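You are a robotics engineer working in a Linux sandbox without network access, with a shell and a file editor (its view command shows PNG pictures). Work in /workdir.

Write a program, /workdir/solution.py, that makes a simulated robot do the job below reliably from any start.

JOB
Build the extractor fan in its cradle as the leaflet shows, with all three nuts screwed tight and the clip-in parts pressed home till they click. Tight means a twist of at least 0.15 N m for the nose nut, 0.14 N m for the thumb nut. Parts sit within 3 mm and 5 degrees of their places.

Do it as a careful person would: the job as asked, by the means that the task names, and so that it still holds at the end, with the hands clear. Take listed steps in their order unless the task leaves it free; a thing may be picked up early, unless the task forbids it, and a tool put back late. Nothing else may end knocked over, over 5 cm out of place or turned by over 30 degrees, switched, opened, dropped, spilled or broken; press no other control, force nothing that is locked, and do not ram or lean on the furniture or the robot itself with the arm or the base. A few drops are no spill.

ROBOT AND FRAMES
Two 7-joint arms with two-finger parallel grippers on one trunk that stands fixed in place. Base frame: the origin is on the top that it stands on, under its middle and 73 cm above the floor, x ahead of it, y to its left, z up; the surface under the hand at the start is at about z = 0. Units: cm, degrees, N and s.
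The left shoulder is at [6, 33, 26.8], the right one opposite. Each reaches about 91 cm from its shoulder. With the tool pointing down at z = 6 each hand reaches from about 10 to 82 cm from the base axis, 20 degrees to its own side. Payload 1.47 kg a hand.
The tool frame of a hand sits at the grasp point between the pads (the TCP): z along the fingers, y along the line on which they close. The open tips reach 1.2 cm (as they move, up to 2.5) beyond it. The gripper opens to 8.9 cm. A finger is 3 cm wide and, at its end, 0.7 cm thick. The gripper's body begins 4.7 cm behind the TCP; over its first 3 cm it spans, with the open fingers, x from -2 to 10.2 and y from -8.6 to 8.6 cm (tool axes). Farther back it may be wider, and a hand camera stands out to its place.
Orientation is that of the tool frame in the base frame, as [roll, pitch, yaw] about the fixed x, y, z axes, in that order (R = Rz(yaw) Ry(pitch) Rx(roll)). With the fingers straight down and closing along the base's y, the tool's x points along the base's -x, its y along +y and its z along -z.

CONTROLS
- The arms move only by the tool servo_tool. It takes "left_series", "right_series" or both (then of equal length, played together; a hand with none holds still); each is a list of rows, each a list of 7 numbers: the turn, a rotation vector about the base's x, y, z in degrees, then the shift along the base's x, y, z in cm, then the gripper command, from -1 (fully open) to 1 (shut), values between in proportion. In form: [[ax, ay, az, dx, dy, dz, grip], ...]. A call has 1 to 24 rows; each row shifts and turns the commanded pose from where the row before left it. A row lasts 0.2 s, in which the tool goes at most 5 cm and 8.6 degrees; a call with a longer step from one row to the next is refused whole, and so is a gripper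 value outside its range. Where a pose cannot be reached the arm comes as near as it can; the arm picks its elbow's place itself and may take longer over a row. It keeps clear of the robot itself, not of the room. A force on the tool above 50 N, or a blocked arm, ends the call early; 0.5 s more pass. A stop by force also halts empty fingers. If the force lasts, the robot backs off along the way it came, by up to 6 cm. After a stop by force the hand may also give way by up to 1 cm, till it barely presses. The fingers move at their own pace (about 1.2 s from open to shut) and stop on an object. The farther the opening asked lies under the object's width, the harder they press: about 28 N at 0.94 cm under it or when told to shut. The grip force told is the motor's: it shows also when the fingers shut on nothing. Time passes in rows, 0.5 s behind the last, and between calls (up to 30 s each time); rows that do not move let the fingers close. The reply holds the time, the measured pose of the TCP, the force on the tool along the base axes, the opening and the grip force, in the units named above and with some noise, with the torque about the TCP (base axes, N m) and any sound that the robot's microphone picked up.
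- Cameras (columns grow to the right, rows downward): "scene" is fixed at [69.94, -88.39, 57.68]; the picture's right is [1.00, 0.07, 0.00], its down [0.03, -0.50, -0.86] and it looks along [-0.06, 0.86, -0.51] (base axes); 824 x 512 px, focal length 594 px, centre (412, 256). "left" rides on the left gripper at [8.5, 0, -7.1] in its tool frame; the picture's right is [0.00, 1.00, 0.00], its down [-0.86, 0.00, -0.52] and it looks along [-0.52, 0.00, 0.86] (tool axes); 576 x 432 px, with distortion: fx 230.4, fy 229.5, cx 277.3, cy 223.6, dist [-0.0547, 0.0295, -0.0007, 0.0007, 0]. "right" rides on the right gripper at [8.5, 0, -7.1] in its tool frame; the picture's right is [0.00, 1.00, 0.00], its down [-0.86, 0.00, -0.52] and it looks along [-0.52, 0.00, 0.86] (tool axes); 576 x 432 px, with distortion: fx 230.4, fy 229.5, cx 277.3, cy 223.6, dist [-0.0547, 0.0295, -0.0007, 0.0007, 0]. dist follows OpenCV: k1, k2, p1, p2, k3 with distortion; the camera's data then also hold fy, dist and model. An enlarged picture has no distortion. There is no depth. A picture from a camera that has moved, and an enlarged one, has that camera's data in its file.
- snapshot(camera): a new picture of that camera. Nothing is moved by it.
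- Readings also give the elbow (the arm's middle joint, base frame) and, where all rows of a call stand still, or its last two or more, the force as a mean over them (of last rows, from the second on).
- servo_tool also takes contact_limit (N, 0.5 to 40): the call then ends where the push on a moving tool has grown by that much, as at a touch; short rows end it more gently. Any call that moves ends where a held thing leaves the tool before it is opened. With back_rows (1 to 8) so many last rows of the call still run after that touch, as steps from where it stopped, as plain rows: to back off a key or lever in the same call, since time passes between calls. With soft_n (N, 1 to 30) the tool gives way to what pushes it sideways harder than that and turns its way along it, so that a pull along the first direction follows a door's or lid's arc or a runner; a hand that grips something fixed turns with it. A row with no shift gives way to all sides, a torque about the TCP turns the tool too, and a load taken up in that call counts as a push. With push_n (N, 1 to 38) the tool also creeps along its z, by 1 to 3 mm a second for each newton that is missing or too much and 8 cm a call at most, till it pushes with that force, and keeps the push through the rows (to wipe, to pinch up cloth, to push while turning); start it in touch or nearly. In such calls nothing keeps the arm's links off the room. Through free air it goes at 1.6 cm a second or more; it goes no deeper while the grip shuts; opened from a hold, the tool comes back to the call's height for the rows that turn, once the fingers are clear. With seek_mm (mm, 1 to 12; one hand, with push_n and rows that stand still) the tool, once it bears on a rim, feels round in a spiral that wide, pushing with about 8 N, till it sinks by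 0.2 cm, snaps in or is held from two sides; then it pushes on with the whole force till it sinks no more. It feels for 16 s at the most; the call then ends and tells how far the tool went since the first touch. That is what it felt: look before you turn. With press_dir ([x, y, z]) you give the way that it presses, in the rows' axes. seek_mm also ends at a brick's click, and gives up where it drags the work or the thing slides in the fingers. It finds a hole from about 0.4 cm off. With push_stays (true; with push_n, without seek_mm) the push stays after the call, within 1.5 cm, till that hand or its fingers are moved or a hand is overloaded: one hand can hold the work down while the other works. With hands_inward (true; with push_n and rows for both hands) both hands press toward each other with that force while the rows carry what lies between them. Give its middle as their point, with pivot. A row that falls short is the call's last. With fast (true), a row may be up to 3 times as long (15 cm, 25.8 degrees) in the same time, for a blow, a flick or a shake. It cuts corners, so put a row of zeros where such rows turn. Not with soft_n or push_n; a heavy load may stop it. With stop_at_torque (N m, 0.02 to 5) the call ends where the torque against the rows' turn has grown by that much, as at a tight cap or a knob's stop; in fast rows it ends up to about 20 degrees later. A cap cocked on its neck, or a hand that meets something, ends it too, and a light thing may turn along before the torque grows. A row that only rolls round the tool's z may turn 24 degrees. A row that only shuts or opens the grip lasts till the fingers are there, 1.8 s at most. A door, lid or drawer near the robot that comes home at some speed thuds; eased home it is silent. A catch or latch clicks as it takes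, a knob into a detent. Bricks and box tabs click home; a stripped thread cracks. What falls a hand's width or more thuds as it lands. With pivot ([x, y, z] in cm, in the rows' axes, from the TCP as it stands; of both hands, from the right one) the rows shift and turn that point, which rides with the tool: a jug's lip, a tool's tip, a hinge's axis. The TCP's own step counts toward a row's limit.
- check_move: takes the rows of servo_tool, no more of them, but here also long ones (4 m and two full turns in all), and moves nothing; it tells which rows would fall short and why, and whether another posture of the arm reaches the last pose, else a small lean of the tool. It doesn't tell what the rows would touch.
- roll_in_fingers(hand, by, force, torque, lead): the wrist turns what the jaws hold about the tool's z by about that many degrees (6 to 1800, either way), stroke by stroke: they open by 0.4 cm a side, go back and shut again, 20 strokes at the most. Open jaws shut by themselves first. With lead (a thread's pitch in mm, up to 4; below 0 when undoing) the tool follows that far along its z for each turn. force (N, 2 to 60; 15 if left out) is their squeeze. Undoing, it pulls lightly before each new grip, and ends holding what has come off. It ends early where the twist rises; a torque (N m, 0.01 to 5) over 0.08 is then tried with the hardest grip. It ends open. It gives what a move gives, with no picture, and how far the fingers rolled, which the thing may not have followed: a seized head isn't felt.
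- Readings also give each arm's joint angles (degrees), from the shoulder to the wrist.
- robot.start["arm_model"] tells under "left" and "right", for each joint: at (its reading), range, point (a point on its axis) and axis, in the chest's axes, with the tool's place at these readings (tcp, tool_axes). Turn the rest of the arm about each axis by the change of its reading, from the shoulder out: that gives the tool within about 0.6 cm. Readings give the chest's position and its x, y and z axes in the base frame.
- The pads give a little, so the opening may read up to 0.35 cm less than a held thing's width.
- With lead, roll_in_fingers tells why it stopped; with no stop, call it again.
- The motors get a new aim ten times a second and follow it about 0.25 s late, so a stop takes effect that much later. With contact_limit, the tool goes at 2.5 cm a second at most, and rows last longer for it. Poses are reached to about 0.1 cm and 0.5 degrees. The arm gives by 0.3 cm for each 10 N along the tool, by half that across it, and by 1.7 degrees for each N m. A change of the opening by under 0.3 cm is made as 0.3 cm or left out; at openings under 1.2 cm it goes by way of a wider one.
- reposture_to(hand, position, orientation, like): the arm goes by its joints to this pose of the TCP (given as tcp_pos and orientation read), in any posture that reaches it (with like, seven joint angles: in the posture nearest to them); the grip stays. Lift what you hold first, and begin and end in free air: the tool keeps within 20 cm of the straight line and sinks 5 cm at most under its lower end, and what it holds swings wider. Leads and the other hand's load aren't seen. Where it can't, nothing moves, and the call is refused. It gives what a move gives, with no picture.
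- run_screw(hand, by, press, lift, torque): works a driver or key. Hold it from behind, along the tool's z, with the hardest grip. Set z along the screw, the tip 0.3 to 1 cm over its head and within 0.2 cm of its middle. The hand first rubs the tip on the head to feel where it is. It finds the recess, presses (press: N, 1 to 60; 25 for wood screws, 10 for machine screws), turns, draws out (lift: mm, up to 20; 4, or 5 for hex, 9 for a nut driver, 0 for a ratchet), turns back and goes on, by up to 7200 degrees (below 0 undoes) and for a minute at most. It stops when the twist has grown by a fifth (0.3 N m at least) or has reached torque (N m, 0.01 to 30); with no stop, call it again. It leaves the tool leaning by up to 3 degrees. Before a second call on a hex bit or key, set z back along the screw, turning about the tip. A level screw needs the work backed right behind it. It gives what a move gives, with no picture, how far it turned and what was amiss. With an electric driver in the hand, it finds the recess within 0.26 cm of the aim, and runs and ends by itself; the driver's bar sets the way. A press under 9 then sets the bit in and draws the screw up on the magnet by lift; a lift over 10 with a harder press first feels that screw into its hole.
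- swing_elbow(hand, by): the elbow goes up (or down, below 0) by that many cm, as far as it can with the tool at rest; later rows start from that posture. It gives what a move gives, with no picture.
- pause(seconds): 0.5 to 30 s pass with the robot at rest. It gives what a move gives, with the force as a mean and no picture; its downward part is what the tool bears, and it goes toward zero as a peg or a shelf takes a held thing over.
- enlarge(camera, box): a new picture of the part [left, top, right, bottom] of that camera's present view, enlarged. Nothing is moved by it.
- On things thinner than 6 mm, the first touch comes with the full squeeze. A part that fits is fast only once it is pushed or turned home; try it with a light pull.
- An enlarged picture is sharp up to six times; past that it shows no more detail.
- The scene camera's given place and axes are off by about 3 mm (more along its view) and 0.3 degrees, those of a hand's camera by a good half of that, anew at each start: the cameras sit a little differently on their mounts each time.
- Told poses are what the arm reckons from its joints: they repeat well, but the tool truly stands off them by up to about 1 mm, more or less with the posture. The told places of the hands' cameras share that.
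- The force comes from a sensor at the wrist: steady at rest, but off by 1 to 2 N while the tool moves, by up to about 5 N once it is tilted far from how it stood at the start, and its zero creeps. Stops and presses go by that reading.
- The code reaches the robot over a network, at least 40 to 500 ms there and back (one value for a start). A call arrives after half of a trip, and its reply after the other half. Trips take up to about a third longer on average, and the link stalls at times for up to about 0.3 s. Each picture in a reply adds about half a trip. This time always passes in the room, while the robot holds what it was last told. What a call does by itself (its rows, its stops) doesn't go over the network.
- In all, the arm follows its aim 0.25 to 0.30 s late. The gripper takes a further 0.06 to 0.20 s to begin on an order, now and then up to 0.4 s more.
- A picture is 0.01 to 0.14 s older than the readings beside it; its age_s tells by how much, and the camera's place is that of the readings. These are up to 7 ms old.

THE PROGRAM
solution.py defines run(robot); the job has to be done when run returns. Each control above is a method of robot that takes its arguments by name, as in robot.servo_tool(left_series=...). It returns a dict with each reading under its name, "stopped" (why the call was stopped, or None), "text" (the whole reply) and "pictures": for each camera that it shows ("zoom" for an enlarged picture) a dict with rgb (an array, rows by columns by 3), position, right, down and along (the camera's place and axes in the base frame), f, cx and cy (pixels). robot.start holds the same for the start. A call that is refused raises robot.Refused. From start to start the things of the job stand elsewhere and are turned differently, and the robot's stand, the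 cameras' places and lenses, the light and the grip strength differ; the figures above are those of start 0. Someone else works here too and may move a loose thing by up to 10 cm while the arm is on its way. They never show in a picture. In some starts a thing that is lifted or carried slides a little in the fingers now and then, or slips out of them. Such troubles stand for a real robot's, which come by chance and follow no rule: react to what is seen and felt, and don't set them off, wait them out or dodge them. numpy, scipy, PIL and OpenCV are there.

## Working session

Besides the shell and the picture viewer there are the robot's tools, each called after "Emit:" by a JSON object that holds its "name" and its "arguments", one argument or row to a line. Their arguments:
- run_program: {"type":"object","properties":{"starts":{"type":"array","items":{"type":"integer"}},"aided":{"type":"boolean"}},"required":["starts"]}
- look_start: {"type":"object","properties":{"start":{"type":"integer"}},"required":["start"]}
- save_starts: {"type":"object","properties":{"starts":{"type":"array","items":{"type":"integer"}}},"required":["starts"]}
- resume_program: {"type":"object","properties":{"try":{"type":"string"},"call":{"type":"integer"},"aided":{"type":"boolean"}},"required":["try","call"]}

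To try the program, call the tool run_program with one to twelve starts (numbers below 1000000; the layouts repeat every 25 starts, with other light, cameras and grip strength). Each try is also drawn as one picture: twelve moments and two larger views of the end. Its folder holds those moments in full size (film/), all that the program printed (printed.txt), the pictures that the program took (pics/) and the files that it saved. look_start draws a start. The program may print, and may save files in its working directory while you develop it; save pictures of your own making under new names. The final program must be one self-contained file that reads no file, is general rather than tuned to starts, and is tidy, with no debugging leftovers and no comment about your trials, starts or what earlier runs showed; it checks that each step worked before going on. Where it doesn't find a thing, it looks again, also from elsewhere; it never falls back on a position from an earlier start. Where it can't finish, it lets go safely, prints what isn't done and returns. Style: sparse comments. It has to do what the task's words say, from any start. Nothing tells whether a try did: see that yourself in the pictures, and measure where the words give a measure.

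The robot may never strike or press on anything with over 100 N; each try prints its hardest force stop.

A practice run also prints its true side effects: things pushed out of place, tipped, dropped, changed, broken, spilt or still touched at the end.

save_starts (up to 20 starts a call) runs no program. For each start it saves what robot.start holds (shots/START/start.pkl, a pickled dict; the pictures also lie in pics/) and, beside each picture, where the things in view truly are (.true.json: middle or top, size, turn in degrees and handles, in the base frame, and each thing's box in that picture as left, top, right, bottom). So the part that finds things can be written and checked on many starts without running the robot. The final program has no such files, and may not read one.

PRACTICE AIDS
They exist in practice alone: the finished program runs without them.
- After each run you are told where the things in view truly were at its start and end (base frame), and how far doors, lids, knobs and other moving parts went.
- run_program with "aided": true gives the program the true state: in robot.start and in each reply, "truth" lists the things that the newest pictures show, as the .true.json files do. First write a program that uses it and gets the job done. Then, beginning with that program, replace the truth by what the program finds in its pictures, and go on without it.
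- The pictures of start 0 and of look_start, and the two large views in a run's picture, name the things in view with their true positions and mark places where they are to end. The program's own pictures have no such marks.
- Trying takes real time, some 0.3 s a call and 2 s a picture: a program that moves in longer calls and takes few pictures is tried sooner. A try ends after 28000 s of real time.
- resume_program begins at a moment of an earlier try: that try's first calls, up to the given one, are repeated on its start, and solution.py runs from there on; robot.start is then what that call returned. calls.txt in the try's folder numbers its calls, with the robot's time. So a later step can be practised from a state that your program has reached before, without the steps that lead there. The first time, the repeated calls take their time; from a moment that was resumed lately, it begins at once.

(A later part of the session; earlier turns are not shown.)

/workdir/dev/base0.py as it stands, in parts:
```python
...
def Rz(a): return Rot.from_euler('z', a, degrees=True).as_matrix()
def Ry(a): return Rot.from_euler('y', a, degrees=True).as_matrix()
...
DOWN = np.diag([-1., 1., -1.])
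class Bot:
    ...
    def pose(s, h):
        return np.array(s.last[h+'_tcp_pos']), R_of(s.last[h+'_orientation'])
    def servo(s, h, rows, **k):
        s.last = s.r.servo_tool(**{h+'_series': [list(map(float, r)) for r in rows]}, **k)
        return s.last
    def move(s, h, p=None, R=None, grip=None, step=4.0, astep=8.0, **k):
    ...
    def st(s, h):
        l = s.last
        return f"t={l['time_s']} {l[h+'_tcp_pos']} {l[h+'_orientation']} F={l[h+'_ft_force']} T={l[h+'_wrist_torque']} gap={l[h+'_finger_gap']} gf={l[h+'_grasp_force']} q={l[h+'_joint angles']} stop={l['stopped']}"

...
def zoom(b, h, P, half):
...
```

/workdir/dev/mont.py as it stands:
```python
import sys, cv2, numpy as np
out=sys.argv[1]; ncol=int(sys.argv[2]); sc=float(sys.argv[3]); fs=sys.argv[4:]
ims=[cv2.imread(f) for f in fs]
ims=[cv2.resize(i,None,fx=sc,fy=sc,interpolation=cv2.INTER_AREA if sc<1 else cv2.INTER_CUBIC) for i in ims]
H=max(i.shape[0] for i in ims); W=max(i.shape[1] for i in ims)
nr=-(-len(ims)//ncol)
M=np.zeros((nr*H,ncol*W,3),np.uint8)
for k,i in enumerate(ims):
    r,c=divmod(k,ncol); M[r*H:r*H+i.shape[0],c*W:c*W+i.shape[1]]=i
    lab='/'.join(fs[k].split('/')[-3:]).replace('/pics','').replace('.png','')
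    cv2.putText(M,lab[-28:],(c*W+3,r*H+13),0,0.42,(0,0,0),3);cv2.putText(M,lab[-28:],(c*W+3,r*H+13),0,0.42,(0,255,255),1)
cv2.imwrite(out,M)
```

View /tmp/m.png

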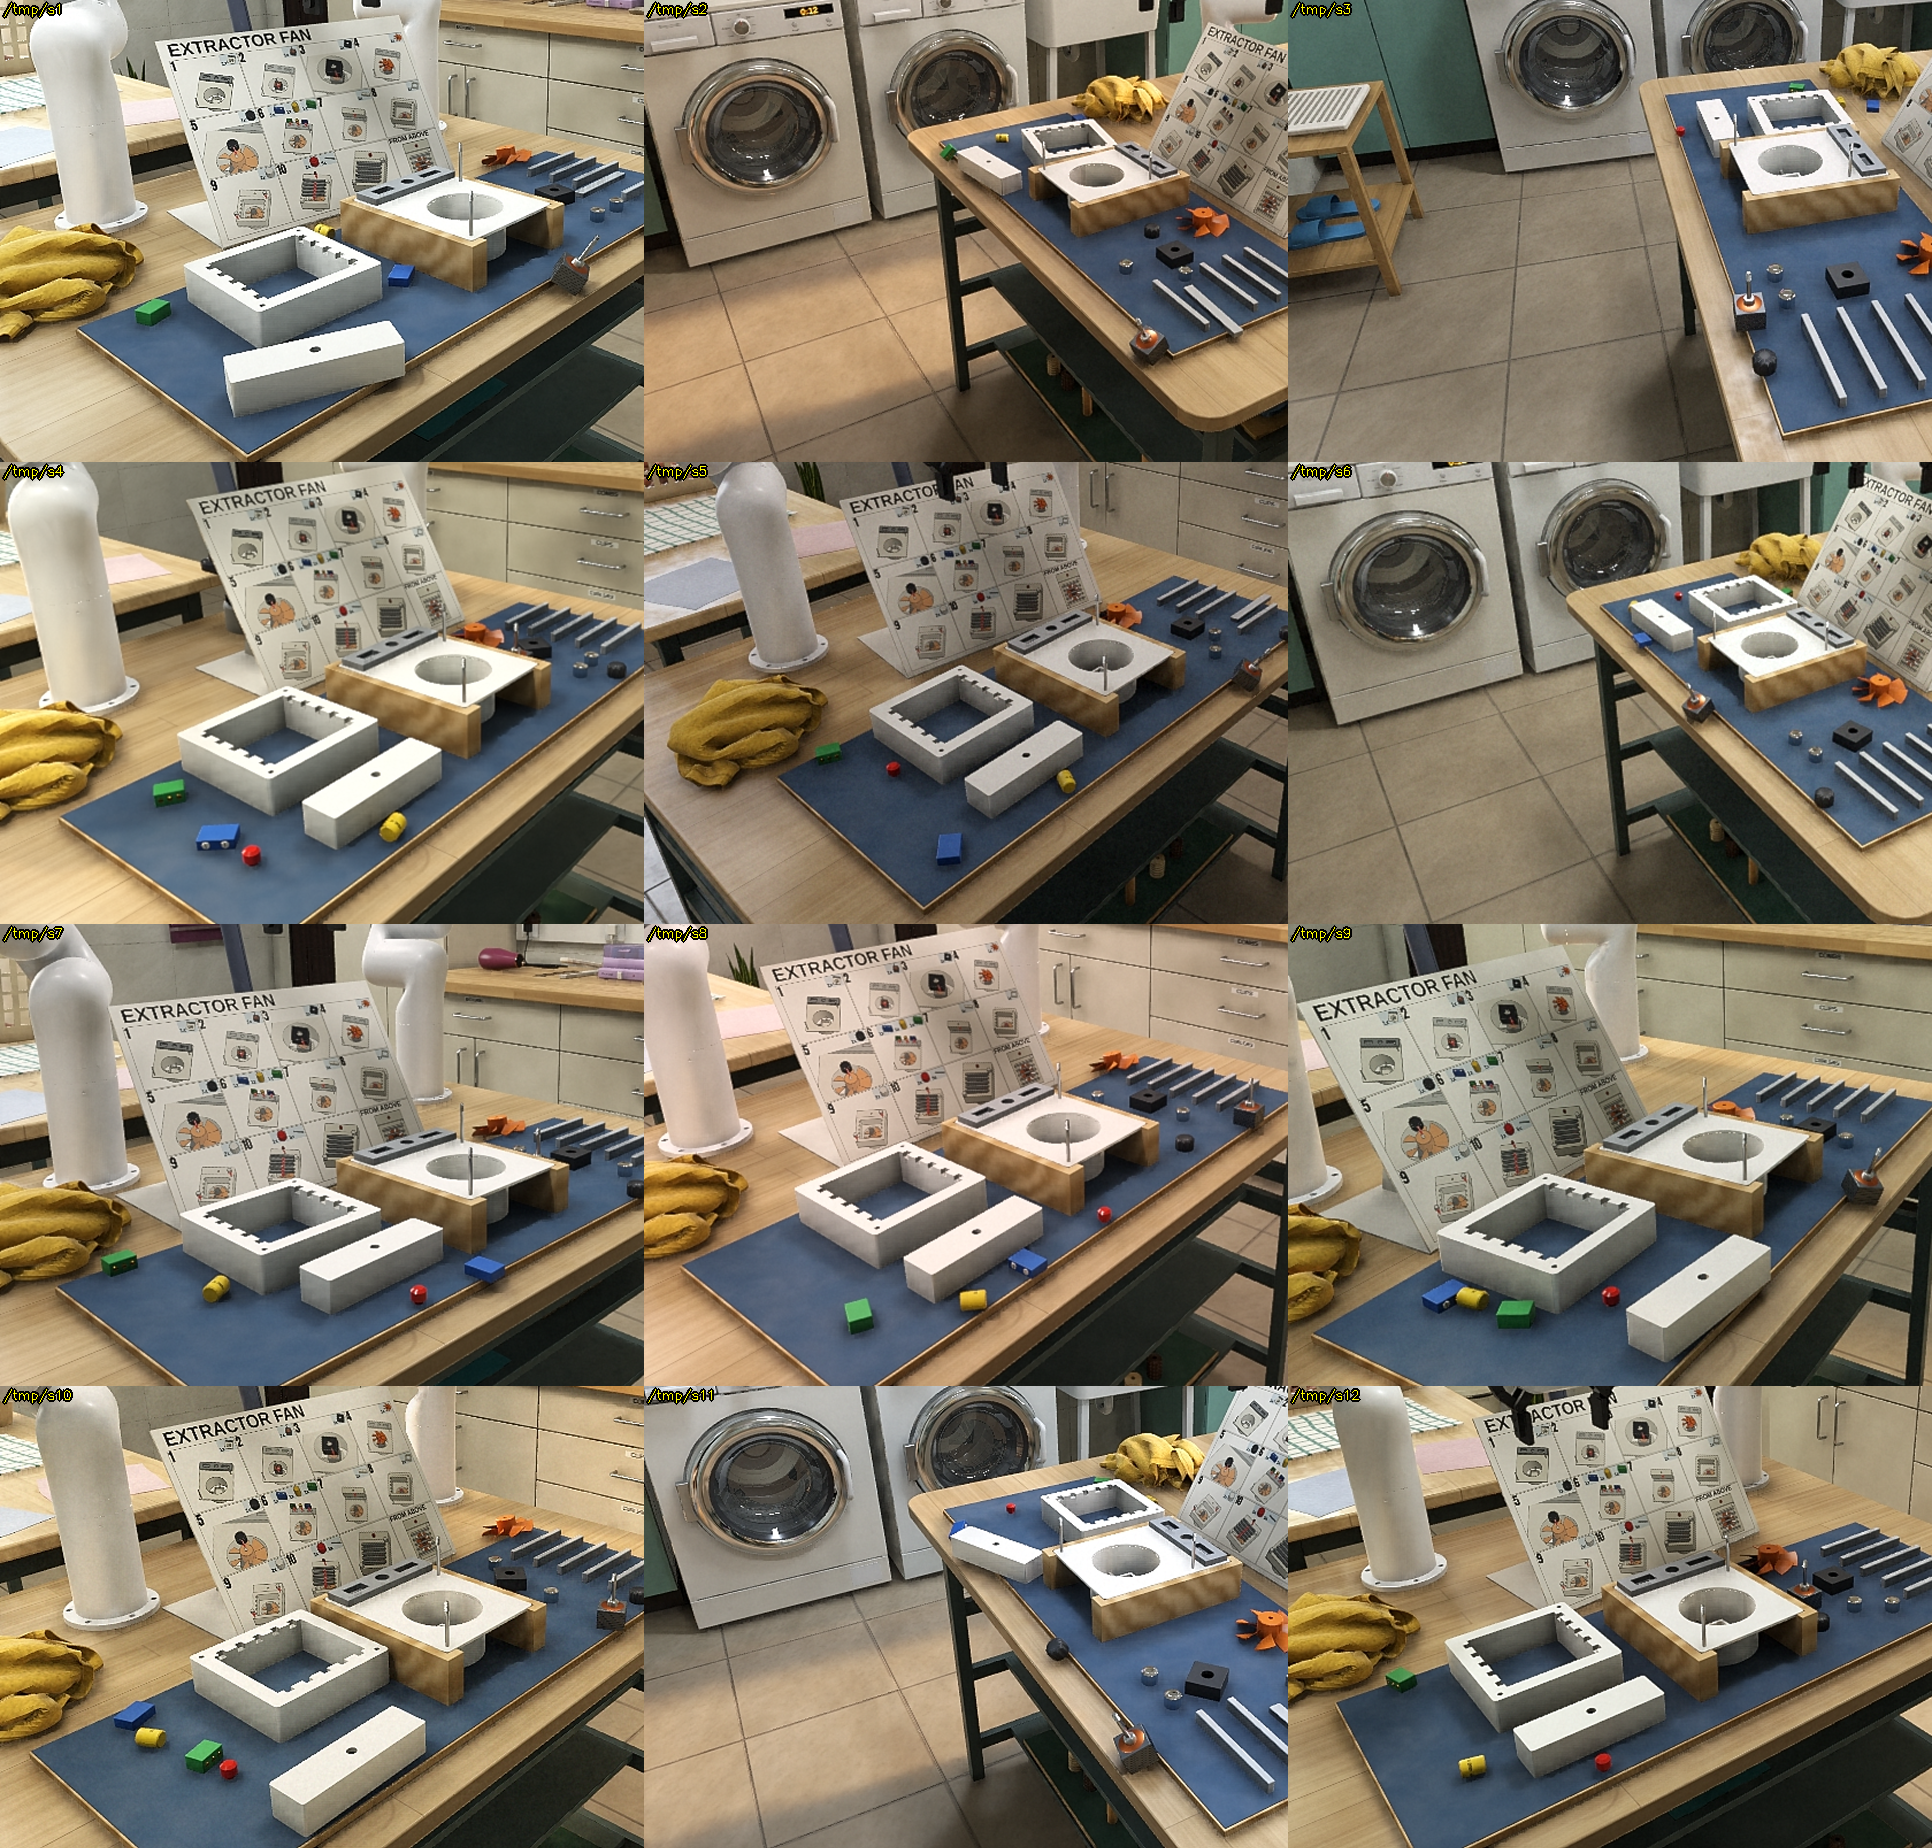

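```bash
cd /workdir/dev && cat > e2.py <<'EOF'
def look_pose(P, yaw, dist, tilt=0):
    R = Rz(yaw) @ Ry(tilt) @ DOWN
    al = R @ np.array([-0.4, 0, 0.917])
    return np.array(P) - al*dist - R @ np.array([8.5, 0, -7.1]), R
def run(robot):
    b = Bot(robot); log = []
    def see(h, name, P, half, yaw, dist, tilt=0):
        p, R = look_pose(P, yaw, dist, tilt)
        cur = b.yaw[h]
        for y in np.linspace(cur, yaw, int(abs(yaw-cur)//100)+2)[1:-1]:
            b.move(h, None, Rz(y)@DOWN)
        b.yaw[h] = yaw
        b.move(h, p, R); print(name, b.st(h))
        z = zoom(b, h, P, half); log.append((h, name, z, b.pose(h)))
    b.yaw = {'left': 0, 'right': 0}
    T = {t['name']: t['centre'] for t in robot.start['truth']}
    b.move('right', [42, -35, 32])
    for yaw in (-20, -100):
        for n in ('fan motor', 'nose nut', 'thumb nut', 'motor hood', 'impeller'):
            see('left', n, T[n], {'fan motor': 4.5, 'impeller': 5.5, 'motor hood': 3.5}.get(n, 2), yaw, 24 if n != 'fan motor' else 22, 0)
    b.move('left', [42, 38, 32], Rz(-40)@DOWN)
    for yaw in (0, -90, -180):
        see('right', 'duct', [56.5, -7, 3], 5.5, yaw, 25, 15)
        see('right', 'all', [54, -7, 7], 11, yaw, 27, 5)
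    for yaw in (-180,):
        for n in ('terminal block', 'capacitor', 'timer module', 'pilot lens', 'front frame', 'wiring cover'):
            see('right', n, T[n], {'front frame': 10, 'wiring cover': 9}.get(n, 2), yaw, 24, 0)
    pickle.dump(log, open('log.pkl', 'wb'))
EOF
cat base0.py e2.py > ../solution.py
```

```text
(no output)
```

Emit:
{"name": "run_program", "arguments": {
  "starts": [0],
  "aided": true
}}

```text
start 0: the program ran to its end; ended at 55 s after 46 calls; force stops 0; side effects: none; picture: runs/006_start0/film.png
truly, at the start (base frame, cm): fan motor middle [67.7, 27.2, 4.9], turned 98.0 degrees; impeller middle [41.5, 14.4, 2.6], turned 9.0 degrees; front frame middle [47.3, -29.5, 3.4], turned 90.0 degrees; motor hood middle [52.5, 14.9, 2.2], turned 24.0 degrees; nose nut middle [69.0, 8.3, 2.2], turned 140.0 degrees; terminal block middle [39.1, -10.1, 2.0], turned 23.0 degrees; capacitor middle [35.6, -32.7, 0.9], turned 48.0 degrees; timer module middle [67.8, -13.0, 1.8], turned -31.0 degrees; wiring cover middle [64.6, -25.8, 3.0], turned -121.0 degrees; pilot lens middle [66.3, -40.5, 2.0], turned -75.0 degrees; thumb nut middle [63.3, 12.0, 2.1], turned 90.0 degrees; thumb nut middle [60.5, 17.4, 2.1], turned 105.0 degrees; grille slat middle [62.3, 27.5, 2.0], turned 90.0 degrees; grille slat middle [57.8, 27.5, 2.0], turned 90.0 degrees; grille slat middle [51.7, 30.3, 1.7], turned -96.0 degrees; grille slat middle [48.8, 27.5, 2.0], turned 90.0 degrees
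truly, at the end (base frame, cm): fan motor middle [67.7, 27.2, 4.9], turned 98.0 degrees; impeller middle [41.5, 14.4, 2.6], turned 9.0 degrees; front frame middle [47.3, -29.5, 3.4], turned 90.0 degrees; motor hood middle [52.5, 14.9, 2.2], turned 24.0 degrees; nose nut middle [69.0, 8.3, 2.2], turned 140.0 degrees; terminal block middle [39.1, -10.1, 2.0], turned 23.0 degrees; capacitor middle [35.6, -32.7, 0.9], turned 48.0 degrees; timer module middle [67.8, -13.0, 1.8], turned -31.0 degrees; wiring cover middle [64.6, -25.8, 3.0], turned -121.0 degrees; pilot lens middle [66.3, -40.5, 2.0], turned -75.0 degrees; thumb nut middle [63.3, 12.0, 2.1], turned 90.0 degrees; thumb nut middle [60.5, 17.4, 2.1], turned 105.0 degrees; grille slat middle [62.3, 27.5, 2.0], turned 90.0 degrees; grille slat middle [57.8, 27.5, 2.0], turned 90.0 degrees; grille slat middle [51.7, 30.3, 1.7], turned -96.0 degrees; grille slat middle [48.8, 27.5, 2.0], turned 90.0 degrees
.05, 0.0] gap=8.88 gf=0.1 q=[137.3, -102.3, -57.8, 109.8, -91.4, 124.0, -175.2] stop=None
motor hood t=20.2 [53.66, 20.82, 17.69] [-179.8, 0.1, 121.6] F=[0.2, -0.3, -0.3] T=[0.04, 0.02, 0.0] gap=8.88 gf=0.0 q=[137.3, -102.3, -57.8, 109.8, -91.4, 124.0, -175.2] stop=None
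impeller t=21.6 [53.66, 20.82, 17.69] [-179.8, 0.1, 121.6] F=[0.1, -0.2, -0.4] T=[0.03, 0.01, 0.0] gap=8.88 gf=0.1 q=[137.3, -102.3, -57.8, 109.8, -91.4, 124.0, -175.2] stop=None
duct t=26.9 [59.18, -6.96, 18.62] [-179.9, -15.0, -179.9] F=[-0.1, 0.0, 0.2] T=[0.0, 0.0, 0.0] gap=8.88 gf=0.2 q=[42.2, 42.8, -30.9, 65.8, 24.3, 91.3, -167.1] stop=None
all t=28.7 [53.21, -7.1, 24.83] [179.7, -5.0, -179.9] F=[-0.1, 0.2, 0.0] T=[-0.03, 0.0, 0.0] gap=8.88 gf=0.0 q=[59.1, 19.5, -37.6, 92.1, 14.3, 77.2, -161.2] stop=None
duct t=32.4 [56.52, -9.53, 18.75] [-179.8, -14.9, 89.8] F=[0.6, 0.1, 0.1] T=[0.0, 0.06, 0.03] gap=8.88 gf=0.0 q=[62.7, 21.8, -48.6, 105.3, 35.6, 60.5, -91.1] stop=None
all t=34.1 [54.0, -6.3, 24.81] [-180.0, -5.0, 90.0] F=[0.1, 0.1, -0.4] T=[0.0, 0.0, 0.0] gap=8.88 gf=0.0 q=[71.2, 18.8, -50.9, 97.8, 20.5, 69.4, -75.1] stop=None
duct t=37.7 [53.86, -7.02, 18.66] [179.9, -15.2, 0.1] F=[0.3, 0.0, 0.2] T=[0.0, 0.04, 0.0] gap=8.88 gf=0.1 q=[99.1, 25.4, -74.0, 117.5, 24.8, 43.7, 13.2] stop=None
all t=39.4 [54.75, -6.98, 24.91] [180.0, -4.9, 0.2] F=[0.3, -0.1, 0.1] T=[0.01, 0.05, 0.0] gap=8.88 gf=0.1 q=[86.2, 25.9, -68.6, 99.0, 24.1, 67.9, 11.9] stop=None
terminal block t=41.6 [40.23, -10.11, 16.82] [-179.9, 0.0, -0.3] F=[-0.1, 0.2, -0.3] T=[-0.03, 0.0, 0.0] gap=8.88 gf=0.0 q=[139.8, 20.9, -109.5, 133.7, 24.0, 56.0, 15.3] stop=None
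capacitor t=44.1 [36.62, -32.68, 15.82] [179.9, 0.1, 0.3] F=[0.1, 0.2, 0.0] T=[-0.03, 0.02, 0.0] gap=8.88 gf=0.1 q=[142.8, 33.8, -142.9, 154.0, 23.5, 56.6, -18.9] stop=None
timer module t=47.4 [68.97, -12.98, 16.64] [179.9, 0.3, -0.2] F=[0.0, 0.4, -0.1] T=[-0.05, 0.0, 0.0] gap=8.88 gf=0.1 q=[171.7, -51.0, -133.5, 64.5, -35.2, 78.0, 34.0] stop=None
pilot lens t=50.0 [67.35, -40.44, 16.95] [-180.0, -0.1, 0.0] F=[0.2, 0.0, 0.2] T=[0.0, 0.03, 0.0] gap=8.88 gf=0.1 q=[139.0, -41.4, -131.2, 81.8, -31.7, 71.0, 11.0] stop=None
front frame t=52.5 [48.45, -29.58, 18.28] [180.0, -0.1, 0.0] F=[0.2, 0.1, -0.1] T=[-0.02, 0.03, 0.0] gap=8.88 gf=0.1 q=[113.6, 14.9, -112.0, 130.3, 16.7, 56.4, -8.5] stop=None
wiring cover t=54.9 [65.76, -25.8, 17.99] [-179.9, -0.1, 0.0] F=[0.1, 0.1, 0.3] T=[-0.01, 0.02, 0.0] gap=8.88 gf=0.0 q=[146.8, -40.3, -124.5, 86.0, -34.1, 71.6, 26.8] stop=None
```

```bash
cd /workdir; head -9 runs/006_start0/printed.txt | cut -c1-220;  python3 dev/mont.py /tmp/m.png 4 0.85 $(ls runs/006_start0/pics/*zoom.png | head -5) $(ls runs/006_start0/pics/*zoom.png | tail -12 | head -11)
```

```text
fan motor t=6.1 [67.41, 27.3, 17.95] [-179.9, 0.1, 160.2] F=[0.1, -0.3, 0.0] T=[0.04, 0.01, 0.0] gap=8.88 gf=0.0 q=[139.2, -72.2, -86.3, 77.6, -73.2, 97.2, -161.3] stop=None
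nose nut t=8.3 [68.06, 8.8, 17.13] [179.8, -0.1, 160.1] F=[0.0, -0.1, -0.6] T=[0.04, -0.01, 0.0] gap=8.88 gf=0.0 q=[167.6, -73.0, -91.3, 58.8, -74.9, 97.8, -152.7] stop=None
thumb nut t=10.3 [59.35, 17.67, 17.06] [179.9, 0.3, 159.9] F=[-0.1, 0.1, -0.2] T=[0.0, -0.01, 0.0] gap=8.88 gf=0.1 q=[137.3, -72.6, -82.4, 96.7, -72.0, 95.0, -144.1] stop=None
motor hood t=12.1 [51.42, 15.32, 17.09] [180.0, -0.3, 160.0] F=[0.6, 0.2, 0.0] T=[-0.02, 0.1, 0.0] gap=8.88 gf=0.1 q=[131.3, -72.5, -78.0, 112.2, -69.0, 94.2, -133.9] stop=None
impeller t=13.9 [40.48, 14.77, 17.48] [-180.0, 0.0, 160.0] F=[0.1, -0.2, 0.1] T=[0.02, 0.01, 0.0] gap=8.88 gf=0.2 q=[121.9, -74.0, -69.6, 132.0, -64.5, 93.7, -122.3] stop=None
fan motor t=16.1 [53.7, 20.85, 17.75] [-179.5, 0.3, 121.4] F=[0.4, 0.0, -0.1] T=[0.01, 0.06, 0.0] gap=8.88 gf=0.1 q=[133.3, -95.5, -63.3, 109.8, -85.6, 116.6, -175.7] stop=None
nose nut t=17.4 [53.69, 20.8, 17.7] [-179.7, 0.2, 121.6] F=[0.3, -0.2, -0.3] T=[0.04, 0.05, 0.0] gap=8.88 gf=0.1 q=[137.3, -102.4, -57.8, 109.8, -91.4, 124.0, -175.3] stop=None
thumb nut t=18.8 [53.66, 20.82, 17.69] [-179.8, 0.1, 121.6] F=[0.3, -0.1, -0.4] T=[0.02, 0.05, 0.0] gap=8.88 gf=0.1 q=[137.3, -102.3, -57.8, 109.8, -91.4, 124.0, -175.2] stop=None
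motor hood t=20.2 [53.66, 20.82, 17.69] [-179.8, 0.1, 121.6] F=[0.2, -0.3, -0.3] T=[0.04, 0.02, 0.0] gap=8.88 gf=0.0 q=[137.3, -102.3, -57.8, 109.8, -91.4, 124.0, -175.2] stop=None
```

View /tmp/m.png

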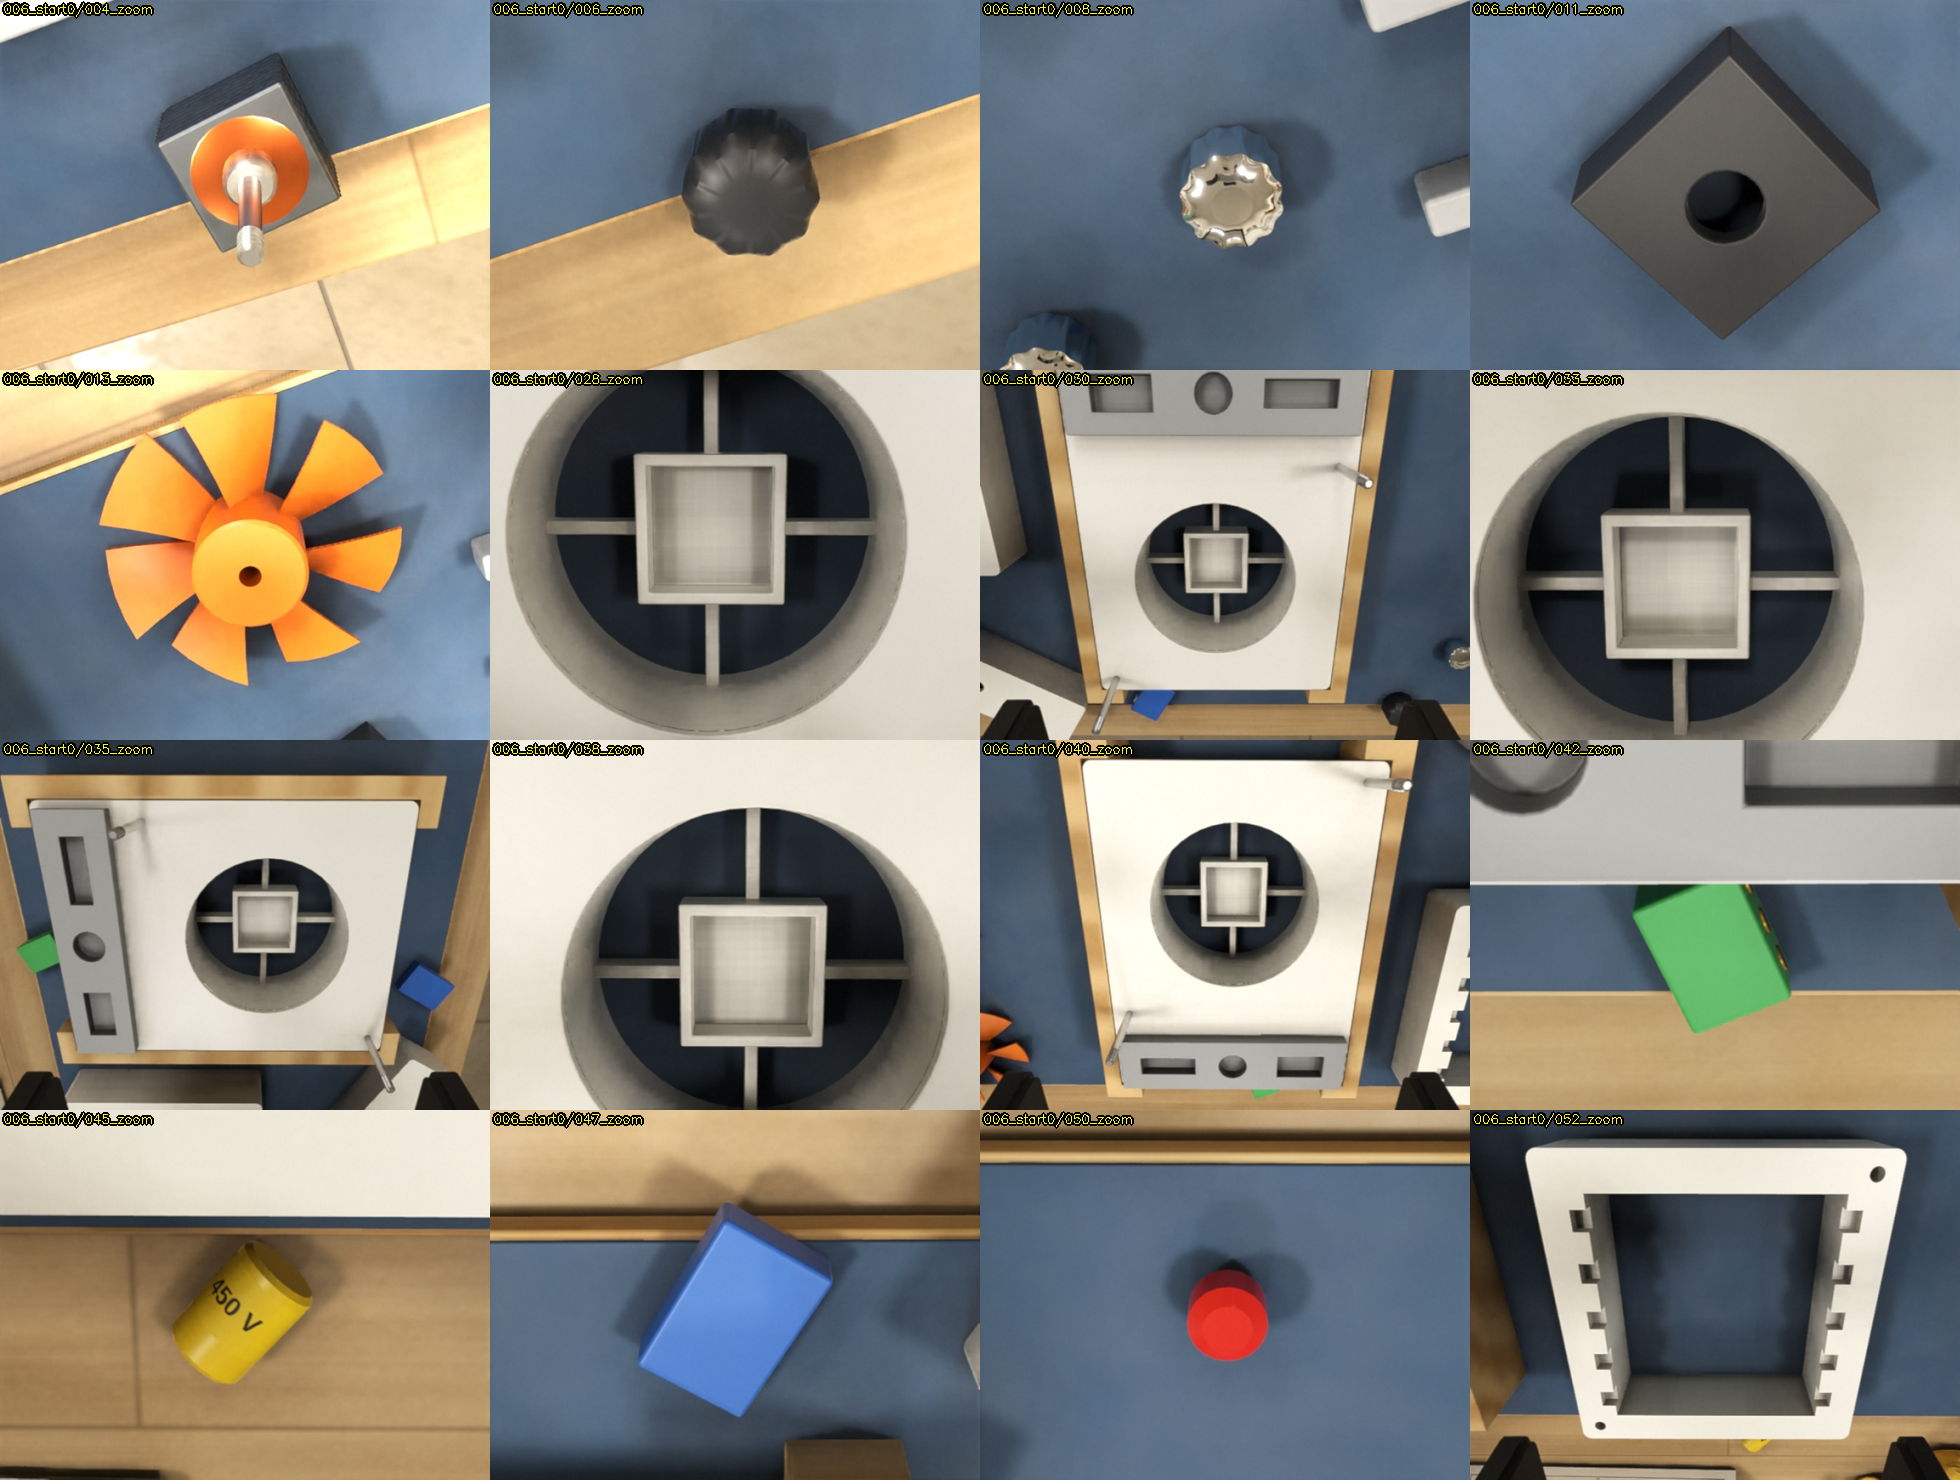

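```bash
cd /workdir
cd dev && cat > kin.py <<'EOF'
class Kin:
    def __init__(s, start, h):
        m = start['arm_model'][h]
        s.q0 = np.array(m['at']); s.pt = np.array(m['point']); s.ax = np.array(m['axis'])
        s.ax /= np.linalg.norm(s.ax, axis=1)[:, None]
        s.p0 = np.array(m['tcp']); s.R0 = Rot.from_matrix(np.array(m['tool_axes']).T).as_matrix()
        s.lim = np.array(m['range']); s.org = np.array(start['chest position'])
    def fk(s, q):
        R = np.eye(3); t = np.zeros(3); P = []; A = []
        Rs = Rot.from_rotvec(s.ax*np.radians(q-s.q0)[:, None]).as_matrix()
        for i in range(7):
            P.append(R@s.pt[i]+t); A.append(R@s.ax[i])
            t = t + R@(s.pt[i]-Rs[i]@s.pt[i]); R = R@Rs[i]
        return R@s.p0+t+s.org, R@s.R0, np.array(P)+s.org, np.array(A)
    def ik(s, p, R, q):
        q = np.array(q, float); q[2] = 0
        free = [0, 1, 3, 4, 5, 6]
        for it in range(60):
            pp, RR, P, A = s.fk(q)
            e = np.r_[(p-pp)/30, Rot.from_matrix(R@RR.T).as_rotvec()]
            if np.abs(e).max() < 1e-4: return q
            J = np.c_[np.cross(A, pp-P)/30, A].T[:, free]
            d = np.degrees(np.linalg.solve(J.T@J+1e-3*np.eye(6), J.T@e))
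            q[free] += d*min(1, 20/np.abs(d).max())
        return None
def rep(b, h, p, yaw, T=np.eye(3)):
    k = Kin(b.r.start, h); R = T@Rz(yaw)@DOWN; sg = 1 if h == 'right' else -1
    az = sg*np.degrees(np.arctan2(p[1]+33*sg, p[0]-6))
    q = k.ik(np.array(p, float), R, [az, 15, 0, 95, 0, 70, -180+az-sg*yaw])
    b.last = b.r.reposture_to(hand=h, position=list(map(float, p)), orientation=list(Rot.from_matrix(R).as_euler('xyz', degrees=True)), like=list(q))
    return q
EOF
cat > e3.py <<'EOF'
def run(robot):
    b = Bot(robot); log = []
    q = rep(b, 'left', [45, 38, 30], 90); print(np.round(q), b.st('left'))
    q = rep(b, 'right', [58, -25, 20], -90); print(np.round(q), b.st('right')); print(b.last['text'])
    for i in range(3):
        b.servo('right', [[0,0,0,0,0,0,-1]]); print('zero', b.st('right')[:70])
    for i in range(4):
        b.servo('right', [[0,0,0,0.05,0,0,-1]]); print('x.05', b.st('right')[:70])
    for i in range(3):
        b.move('right', [58, -25, 20], Rz(-90)@DOWN); print('corr', b.st('right')[:70])
    for i in range(3):
        b.move('right', [58, -25, 12], Rz(-90)@DOWN); print('down', b.st('right'))
    b.last = robot.pause(seconds=1); print('pause', b.st('right'))
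    b.move('right', [58, -25, 20], Rz(-90)@DOWN)
    for g in (-1, -0.5, 0, 0.4, 0.7, 1):
        b.servo('right', [[0,0,0,0,0,0,g]]); b.grip['right'] = g; print(g, b.st('right')[:150])
        log.append((zoom(b, 'scene', [58, -25, 26], 10), b.pose('right'), b.last['right_finger_gap']))
    q = rep(b, 'right', [58, -25, 20], -180); print(np.round(q), b.st('right'))
    log.append((zoom(b, 'scene', [58, -25, 28], 14), b.pose('right'), b.last['right_finger_gap']))
    log.append((zoom(b, 'scene', [58, -25, 21], 4), b.pose('right'), b.last['right_finger_gap']))
    robot.snapshot(camera='scene')
    pickle.dump(log, open('log.pkl', 'wb'))
EOF
cat base0.py kin.py e3.py > ../solution.py
```

```text
(no output)
```

Emit:
{"name": "run_program", "arguments": {
  "starts": [0]
}}

```text
start 0: the program ran to its end; ended at 35 s after 33 calls; force stops 0; side effects: none; picture: runs/007_start0/film.png
truly, at the start (base frame, cm): fan motor middle [67.7, 27.2, 4.9], turned 98.0 degrees; impeller middle [41.5, 14.4, 2.6], turned 9.0 degrees; front frame middle [47.3, -29.5, 3.4], turned 90.0 degrees; motor hood middle [52.5, 14.9, 2.2], turned 24.0 degrees; nose nut middle [69.0, 8.3, 2.2], turned 140.0 degrees; terminal block middle [39.1, -10.1, 2.0], turned 23.0 degrees; capacitor middle [35.6, -32.7, 0.9], turned 48.0 degrees; timer module middle [67.8, -13.0, 1.8], turned -31.0 degrees; wiring cover middle [64.6, -25.8, 3.0], turned -121.0 degrees; pilot lens middle [66.3, -40.5, 2.0], turned -75.0 degrees; thumb nut middle [63.3, 12.0, 2.1], turned 90.0 degrees; thumb nut middle [60.5, 17.4, 2.1], turned 105.0 degrees; grille slat middle [62.3, 27.5, 2.0], turned 90.0 degrees; grille slat middle [57.8, 27.5, 2.0], turned 90.0 degrees; grille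 slat middle [51.7, 30.3, 1.7], turned -96.0 degrees; grille slat middle [48.8, 27.5, 2.0], turned 90.0 degrees
truly, at the end (base frame, cm): fan motor middle [67.7, 27.2, 4.9], turned 98.0 degrees; impeller middle [41.5, 14.4, 2.6], turned 9.0 degrees; front frame middle [47.3, -29.5, 3.4], turned 90.0 degrees; motor hood middle [52.5, 14.9, 2.2], turned 24.0 degrees; nose nut middle [69.0, 8.3, 2.2], turned 140.0 degrees; terminal block middle [39.1, -10.1, 2.0], turned 23.0 degrees; capacitor middle [35.6, -32.7, 0.9], turned 48.0 degrees; timer module middle [67.8, -13.0, 1.8], turned -31.0 degrees; wiring cover middle [64.6, -25.8, 3.0], turned -121.0 degrees; pilot lens middle [66.3, -40.5, 2.0], turned -75.0 degrees; thumb nut middle [63.3, 12.0, 2.1], turned 90.0 degrees; thumb nut middle [60.5, 17.4, 2.1], turned 105.0 degrees; grille slat middle [62.3, 27.5, 2.0], turned 90.0 degrees; grille slat middle [57.8, 27.5, 2.0], turned 90.0 degrees; grille slat middle [51.7, 30.3, 1.7], turned -96.0 degrees; grille slat middle [48.8, 27.5, 2.0], turned 90.0 degrees
.0, 89.9] F=[0.0, -0.1, 0.1] T=[
zero t=6.4 [58.05, -25.02, 19.98] [179.9, 0.0, 89.9] F=[0.0, -0.1, -0.2] T=
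zero t=7.4 [58.05, -25.02, 19.98] [179.9, 0.0, 89.9] F=[0.0, 0.0, 0.0] T=[-
x.05 t=8.4 [58.05, -25.02, 19.98] [179.9, 0.0, 89.9] F=[0.0, -0.1, 0.0] T=[
x.05 t=9.5 [58.13, -25.01, 19.99] [179.9, 0.0, 89.9] F=[-0.1, -0.1, -0.1] T
x.05 t=10.5 [58.13, -25.01, 20.0] [179.9, 0.0, 89.9] F=[0.0, -0.1, 0.0] T=[
x.05 t=11.5 [58.21, -24.99, 19.98] [179.9, 0.0, 89.9] F=[0.1, -0.2, 0.1] T=
corr t=12.5 [58.03, -25.01, 20.01] [179.9, 0.0, 89.9] F=[0.2, -0.1, 0.0] T=
corr t=13.5 [57.94, -25.04, 19.98] [179.9, 0.0, 89.9] F=[0.1, 0.0, -0.1] T=
corr t=14.5 [58.03, -24.9, 19.97] [-179.6, 0.1, 90.4] F=[-0.1, 0.1, 0.1] T=
down t=15.9 [57.95, -25.04, 12.02] [-179.8, 0.0, 89.9] F=[0.1, 0.1, 0.0] T=[-0.02, 0.02, 0.0] gap=8.88 gf=0.1 q=[8.2, 17.9, 0.5, 112.7, -0.2, 49.6, -81.1] stop=None
down t=16.9 [58.07, -25.05, 12.04] [179.6, 0.0, 89.9] F=[0.2, 0.0, 0.3] T=[0.0, 0.03, 0.0] gap=8.88 gf=0.1 q=[8.2, 17.7, 0.5, 113.0, -0.3, 48.9, -81.0] stop=None
down t=17.9 [57.97, -24.93, 12.03] [-179.9, 0.0, 89.9] F=[0.1, 0.1, 0.1] T=[-0.01, 0.01, 0.0] gap=8.88 gf=0.0 q=[8.3, 17.8, 0.6, 112.7, -0.2, 49.6, -81.0] stop=None
pause t=19.7 [57.98, -24.94, 12.04] [-179.9, 0.0, 89.9] F=[0.1, 0.1, 0.0] T=[-0.01, 0.01, 0.01] gap=8.88 gf=0.1 q=[8.3, 17.8, 0.6, 112.7, -0.2, 49.6, -81.0] stop=None
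-1 t=22.0 [58.01, -25.04, 19.93] [-179.9, 0.0, 89.9] F=[0.1, 0.1, 0.0] T=[-0.02, 0.01, 0.0] gap=8.88 gf=0.0 q=[7.9, 12.2, 0.8, 106.6, -0.2, 61.4, -81.1] 
-0.5 t=23.8 [58.01, -25.04, 19.93] [-179.9, 0.0, 90.4] F=[0.0, 0.3, 0.1] T=[-0.05, 0.01, 0.0] gap=6.69 gf=0.0 q=[7.9, 12.2, 0.9, 106.6, -0.2, 61.3, -81.6] 
0 t=25.6 [58.01, -25.04, 19.93] [-179.9, 0.0, 90.4] F=[0.0, 0.2, 0.1] T=[-0.04, 0.01, 0.0] gap=4.4 gf=0.1 q=[7.9, 12.2, 0.9, 106.6, -0.2, 61.3, -81.6] s
0.4 t=27.3 [58.01, -25.04, 19.93] [-179.9, 0.0, 90.4] F=[0.0, 0.1, 0.1] T=[-0.02, 0.0, 0.0] gap=2.69 gf=0.1 q=[7.9, 12.2, 0.9, 106.6, -0.2, 61.4, -81.6] s
0.7 t=29.1 [58.01, -25.04, 19.93] [-179.9, 0.0, 90.4] F=[0.0, 0.3, 0.2] T=[-0.04, 0.0, -0.01] gap=1.28 gf=0.2 q=[7.9, 12.2, 0.9, 106.6, -0.2, 61.3, -81.6]
1 t=30.9 [58.01, -25.04, 19.93] [-179.9, 0.0, 90.4] F=[0.1, 0.3, 0.1] T=[-0.05, 0.02, 0.0] gap=0.0 gf=22.8 q=[7.9, 12.2, 0.9, 106.6, -0.2, 61.3, -81.6] 
[  9.  12.   0. 107.   0.  61.   9.] t=34.0 [58.02, -25.02, 20.04] [-179.8, -0.1, 0.0] F=[-0.1, 0.1, 0.1] T=[-0.02, -0.02, 0.0] gap=0.0 gf=22.1 q=[10.3, 12.0, -1.7, 106.8, 0.6, 61.1, 8.3] stop=None
```

```bash
cd /workdir; head -20 runs/007_start0/printed.txt | cut -c1-200;  python3 dev/mont.py /tmp/m.png 3 0.78 $(ls runs/007_start0/pics/*zoom.png) $(ls runs/007_start0/pics/*scene.png | tail -1)
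```

```text
[ -7. -17.   0. 122.   0.  74. -97.] t=2.1 [45.01, 38.02, 29.96] [179.7, 0.0, -89.9] F=[0.3, -0.6, -0.4] T=[0.09, 0.04, 0.01] gap=8.88 gf=0.1 q=[-6.2, -16.4, -1.0, 121.9, -0.4, 74.7, -97.0] stop=None
[  9.  12.   0. 107.   0.  61. -81.] t=4.4 [58.07, -25.06, 19.95] [180.0, 0.0, 89.8] F=[0.2, 0.0, -0.3] T=[0.0, 0.03, 0.0] gap=8.88 gf=0.1 q=[8.5, 12.1, 0.2, 106.7, -0.1, 61.2, -81.0] stop=None
time_s: 4.4
left_tcp_pos: [45.01, 37.97, 29.99]
left_orientation: [179.8, 0.1, -90.1]
left_ft_force: [0.5, -0.6, -0.6]
left_wrist_torque: [0.09, 0.08, 0.0]
left_finger_gap: 8.88
left_grasp_force: 0.0
left_joint angles: [-6.0, -16.4, -1.0, 121.9, -0.5, 74.7, -97.0]
left_elbow: [2.79, 32.69, 56.39]
right_tcp_pos: [58.07, -25.06, 19.95]
right_orientation: [180.0, 0.0, 89.8]
right_ft_force: [0.2, 0.0, -0.3]
right_wrist_torque: [0.0, 0.03, 0.0]
right_finger_gap: 8.88
right_grasp_force: 0.1
right_joint angles: [8.5, 12.1, 0.2, 106.7, -0.1, 61.2, -81.0]
right_elbow: [17.21, -31.3, 54.3]
chest position: [-0.0, 0.01, 26.8]
```

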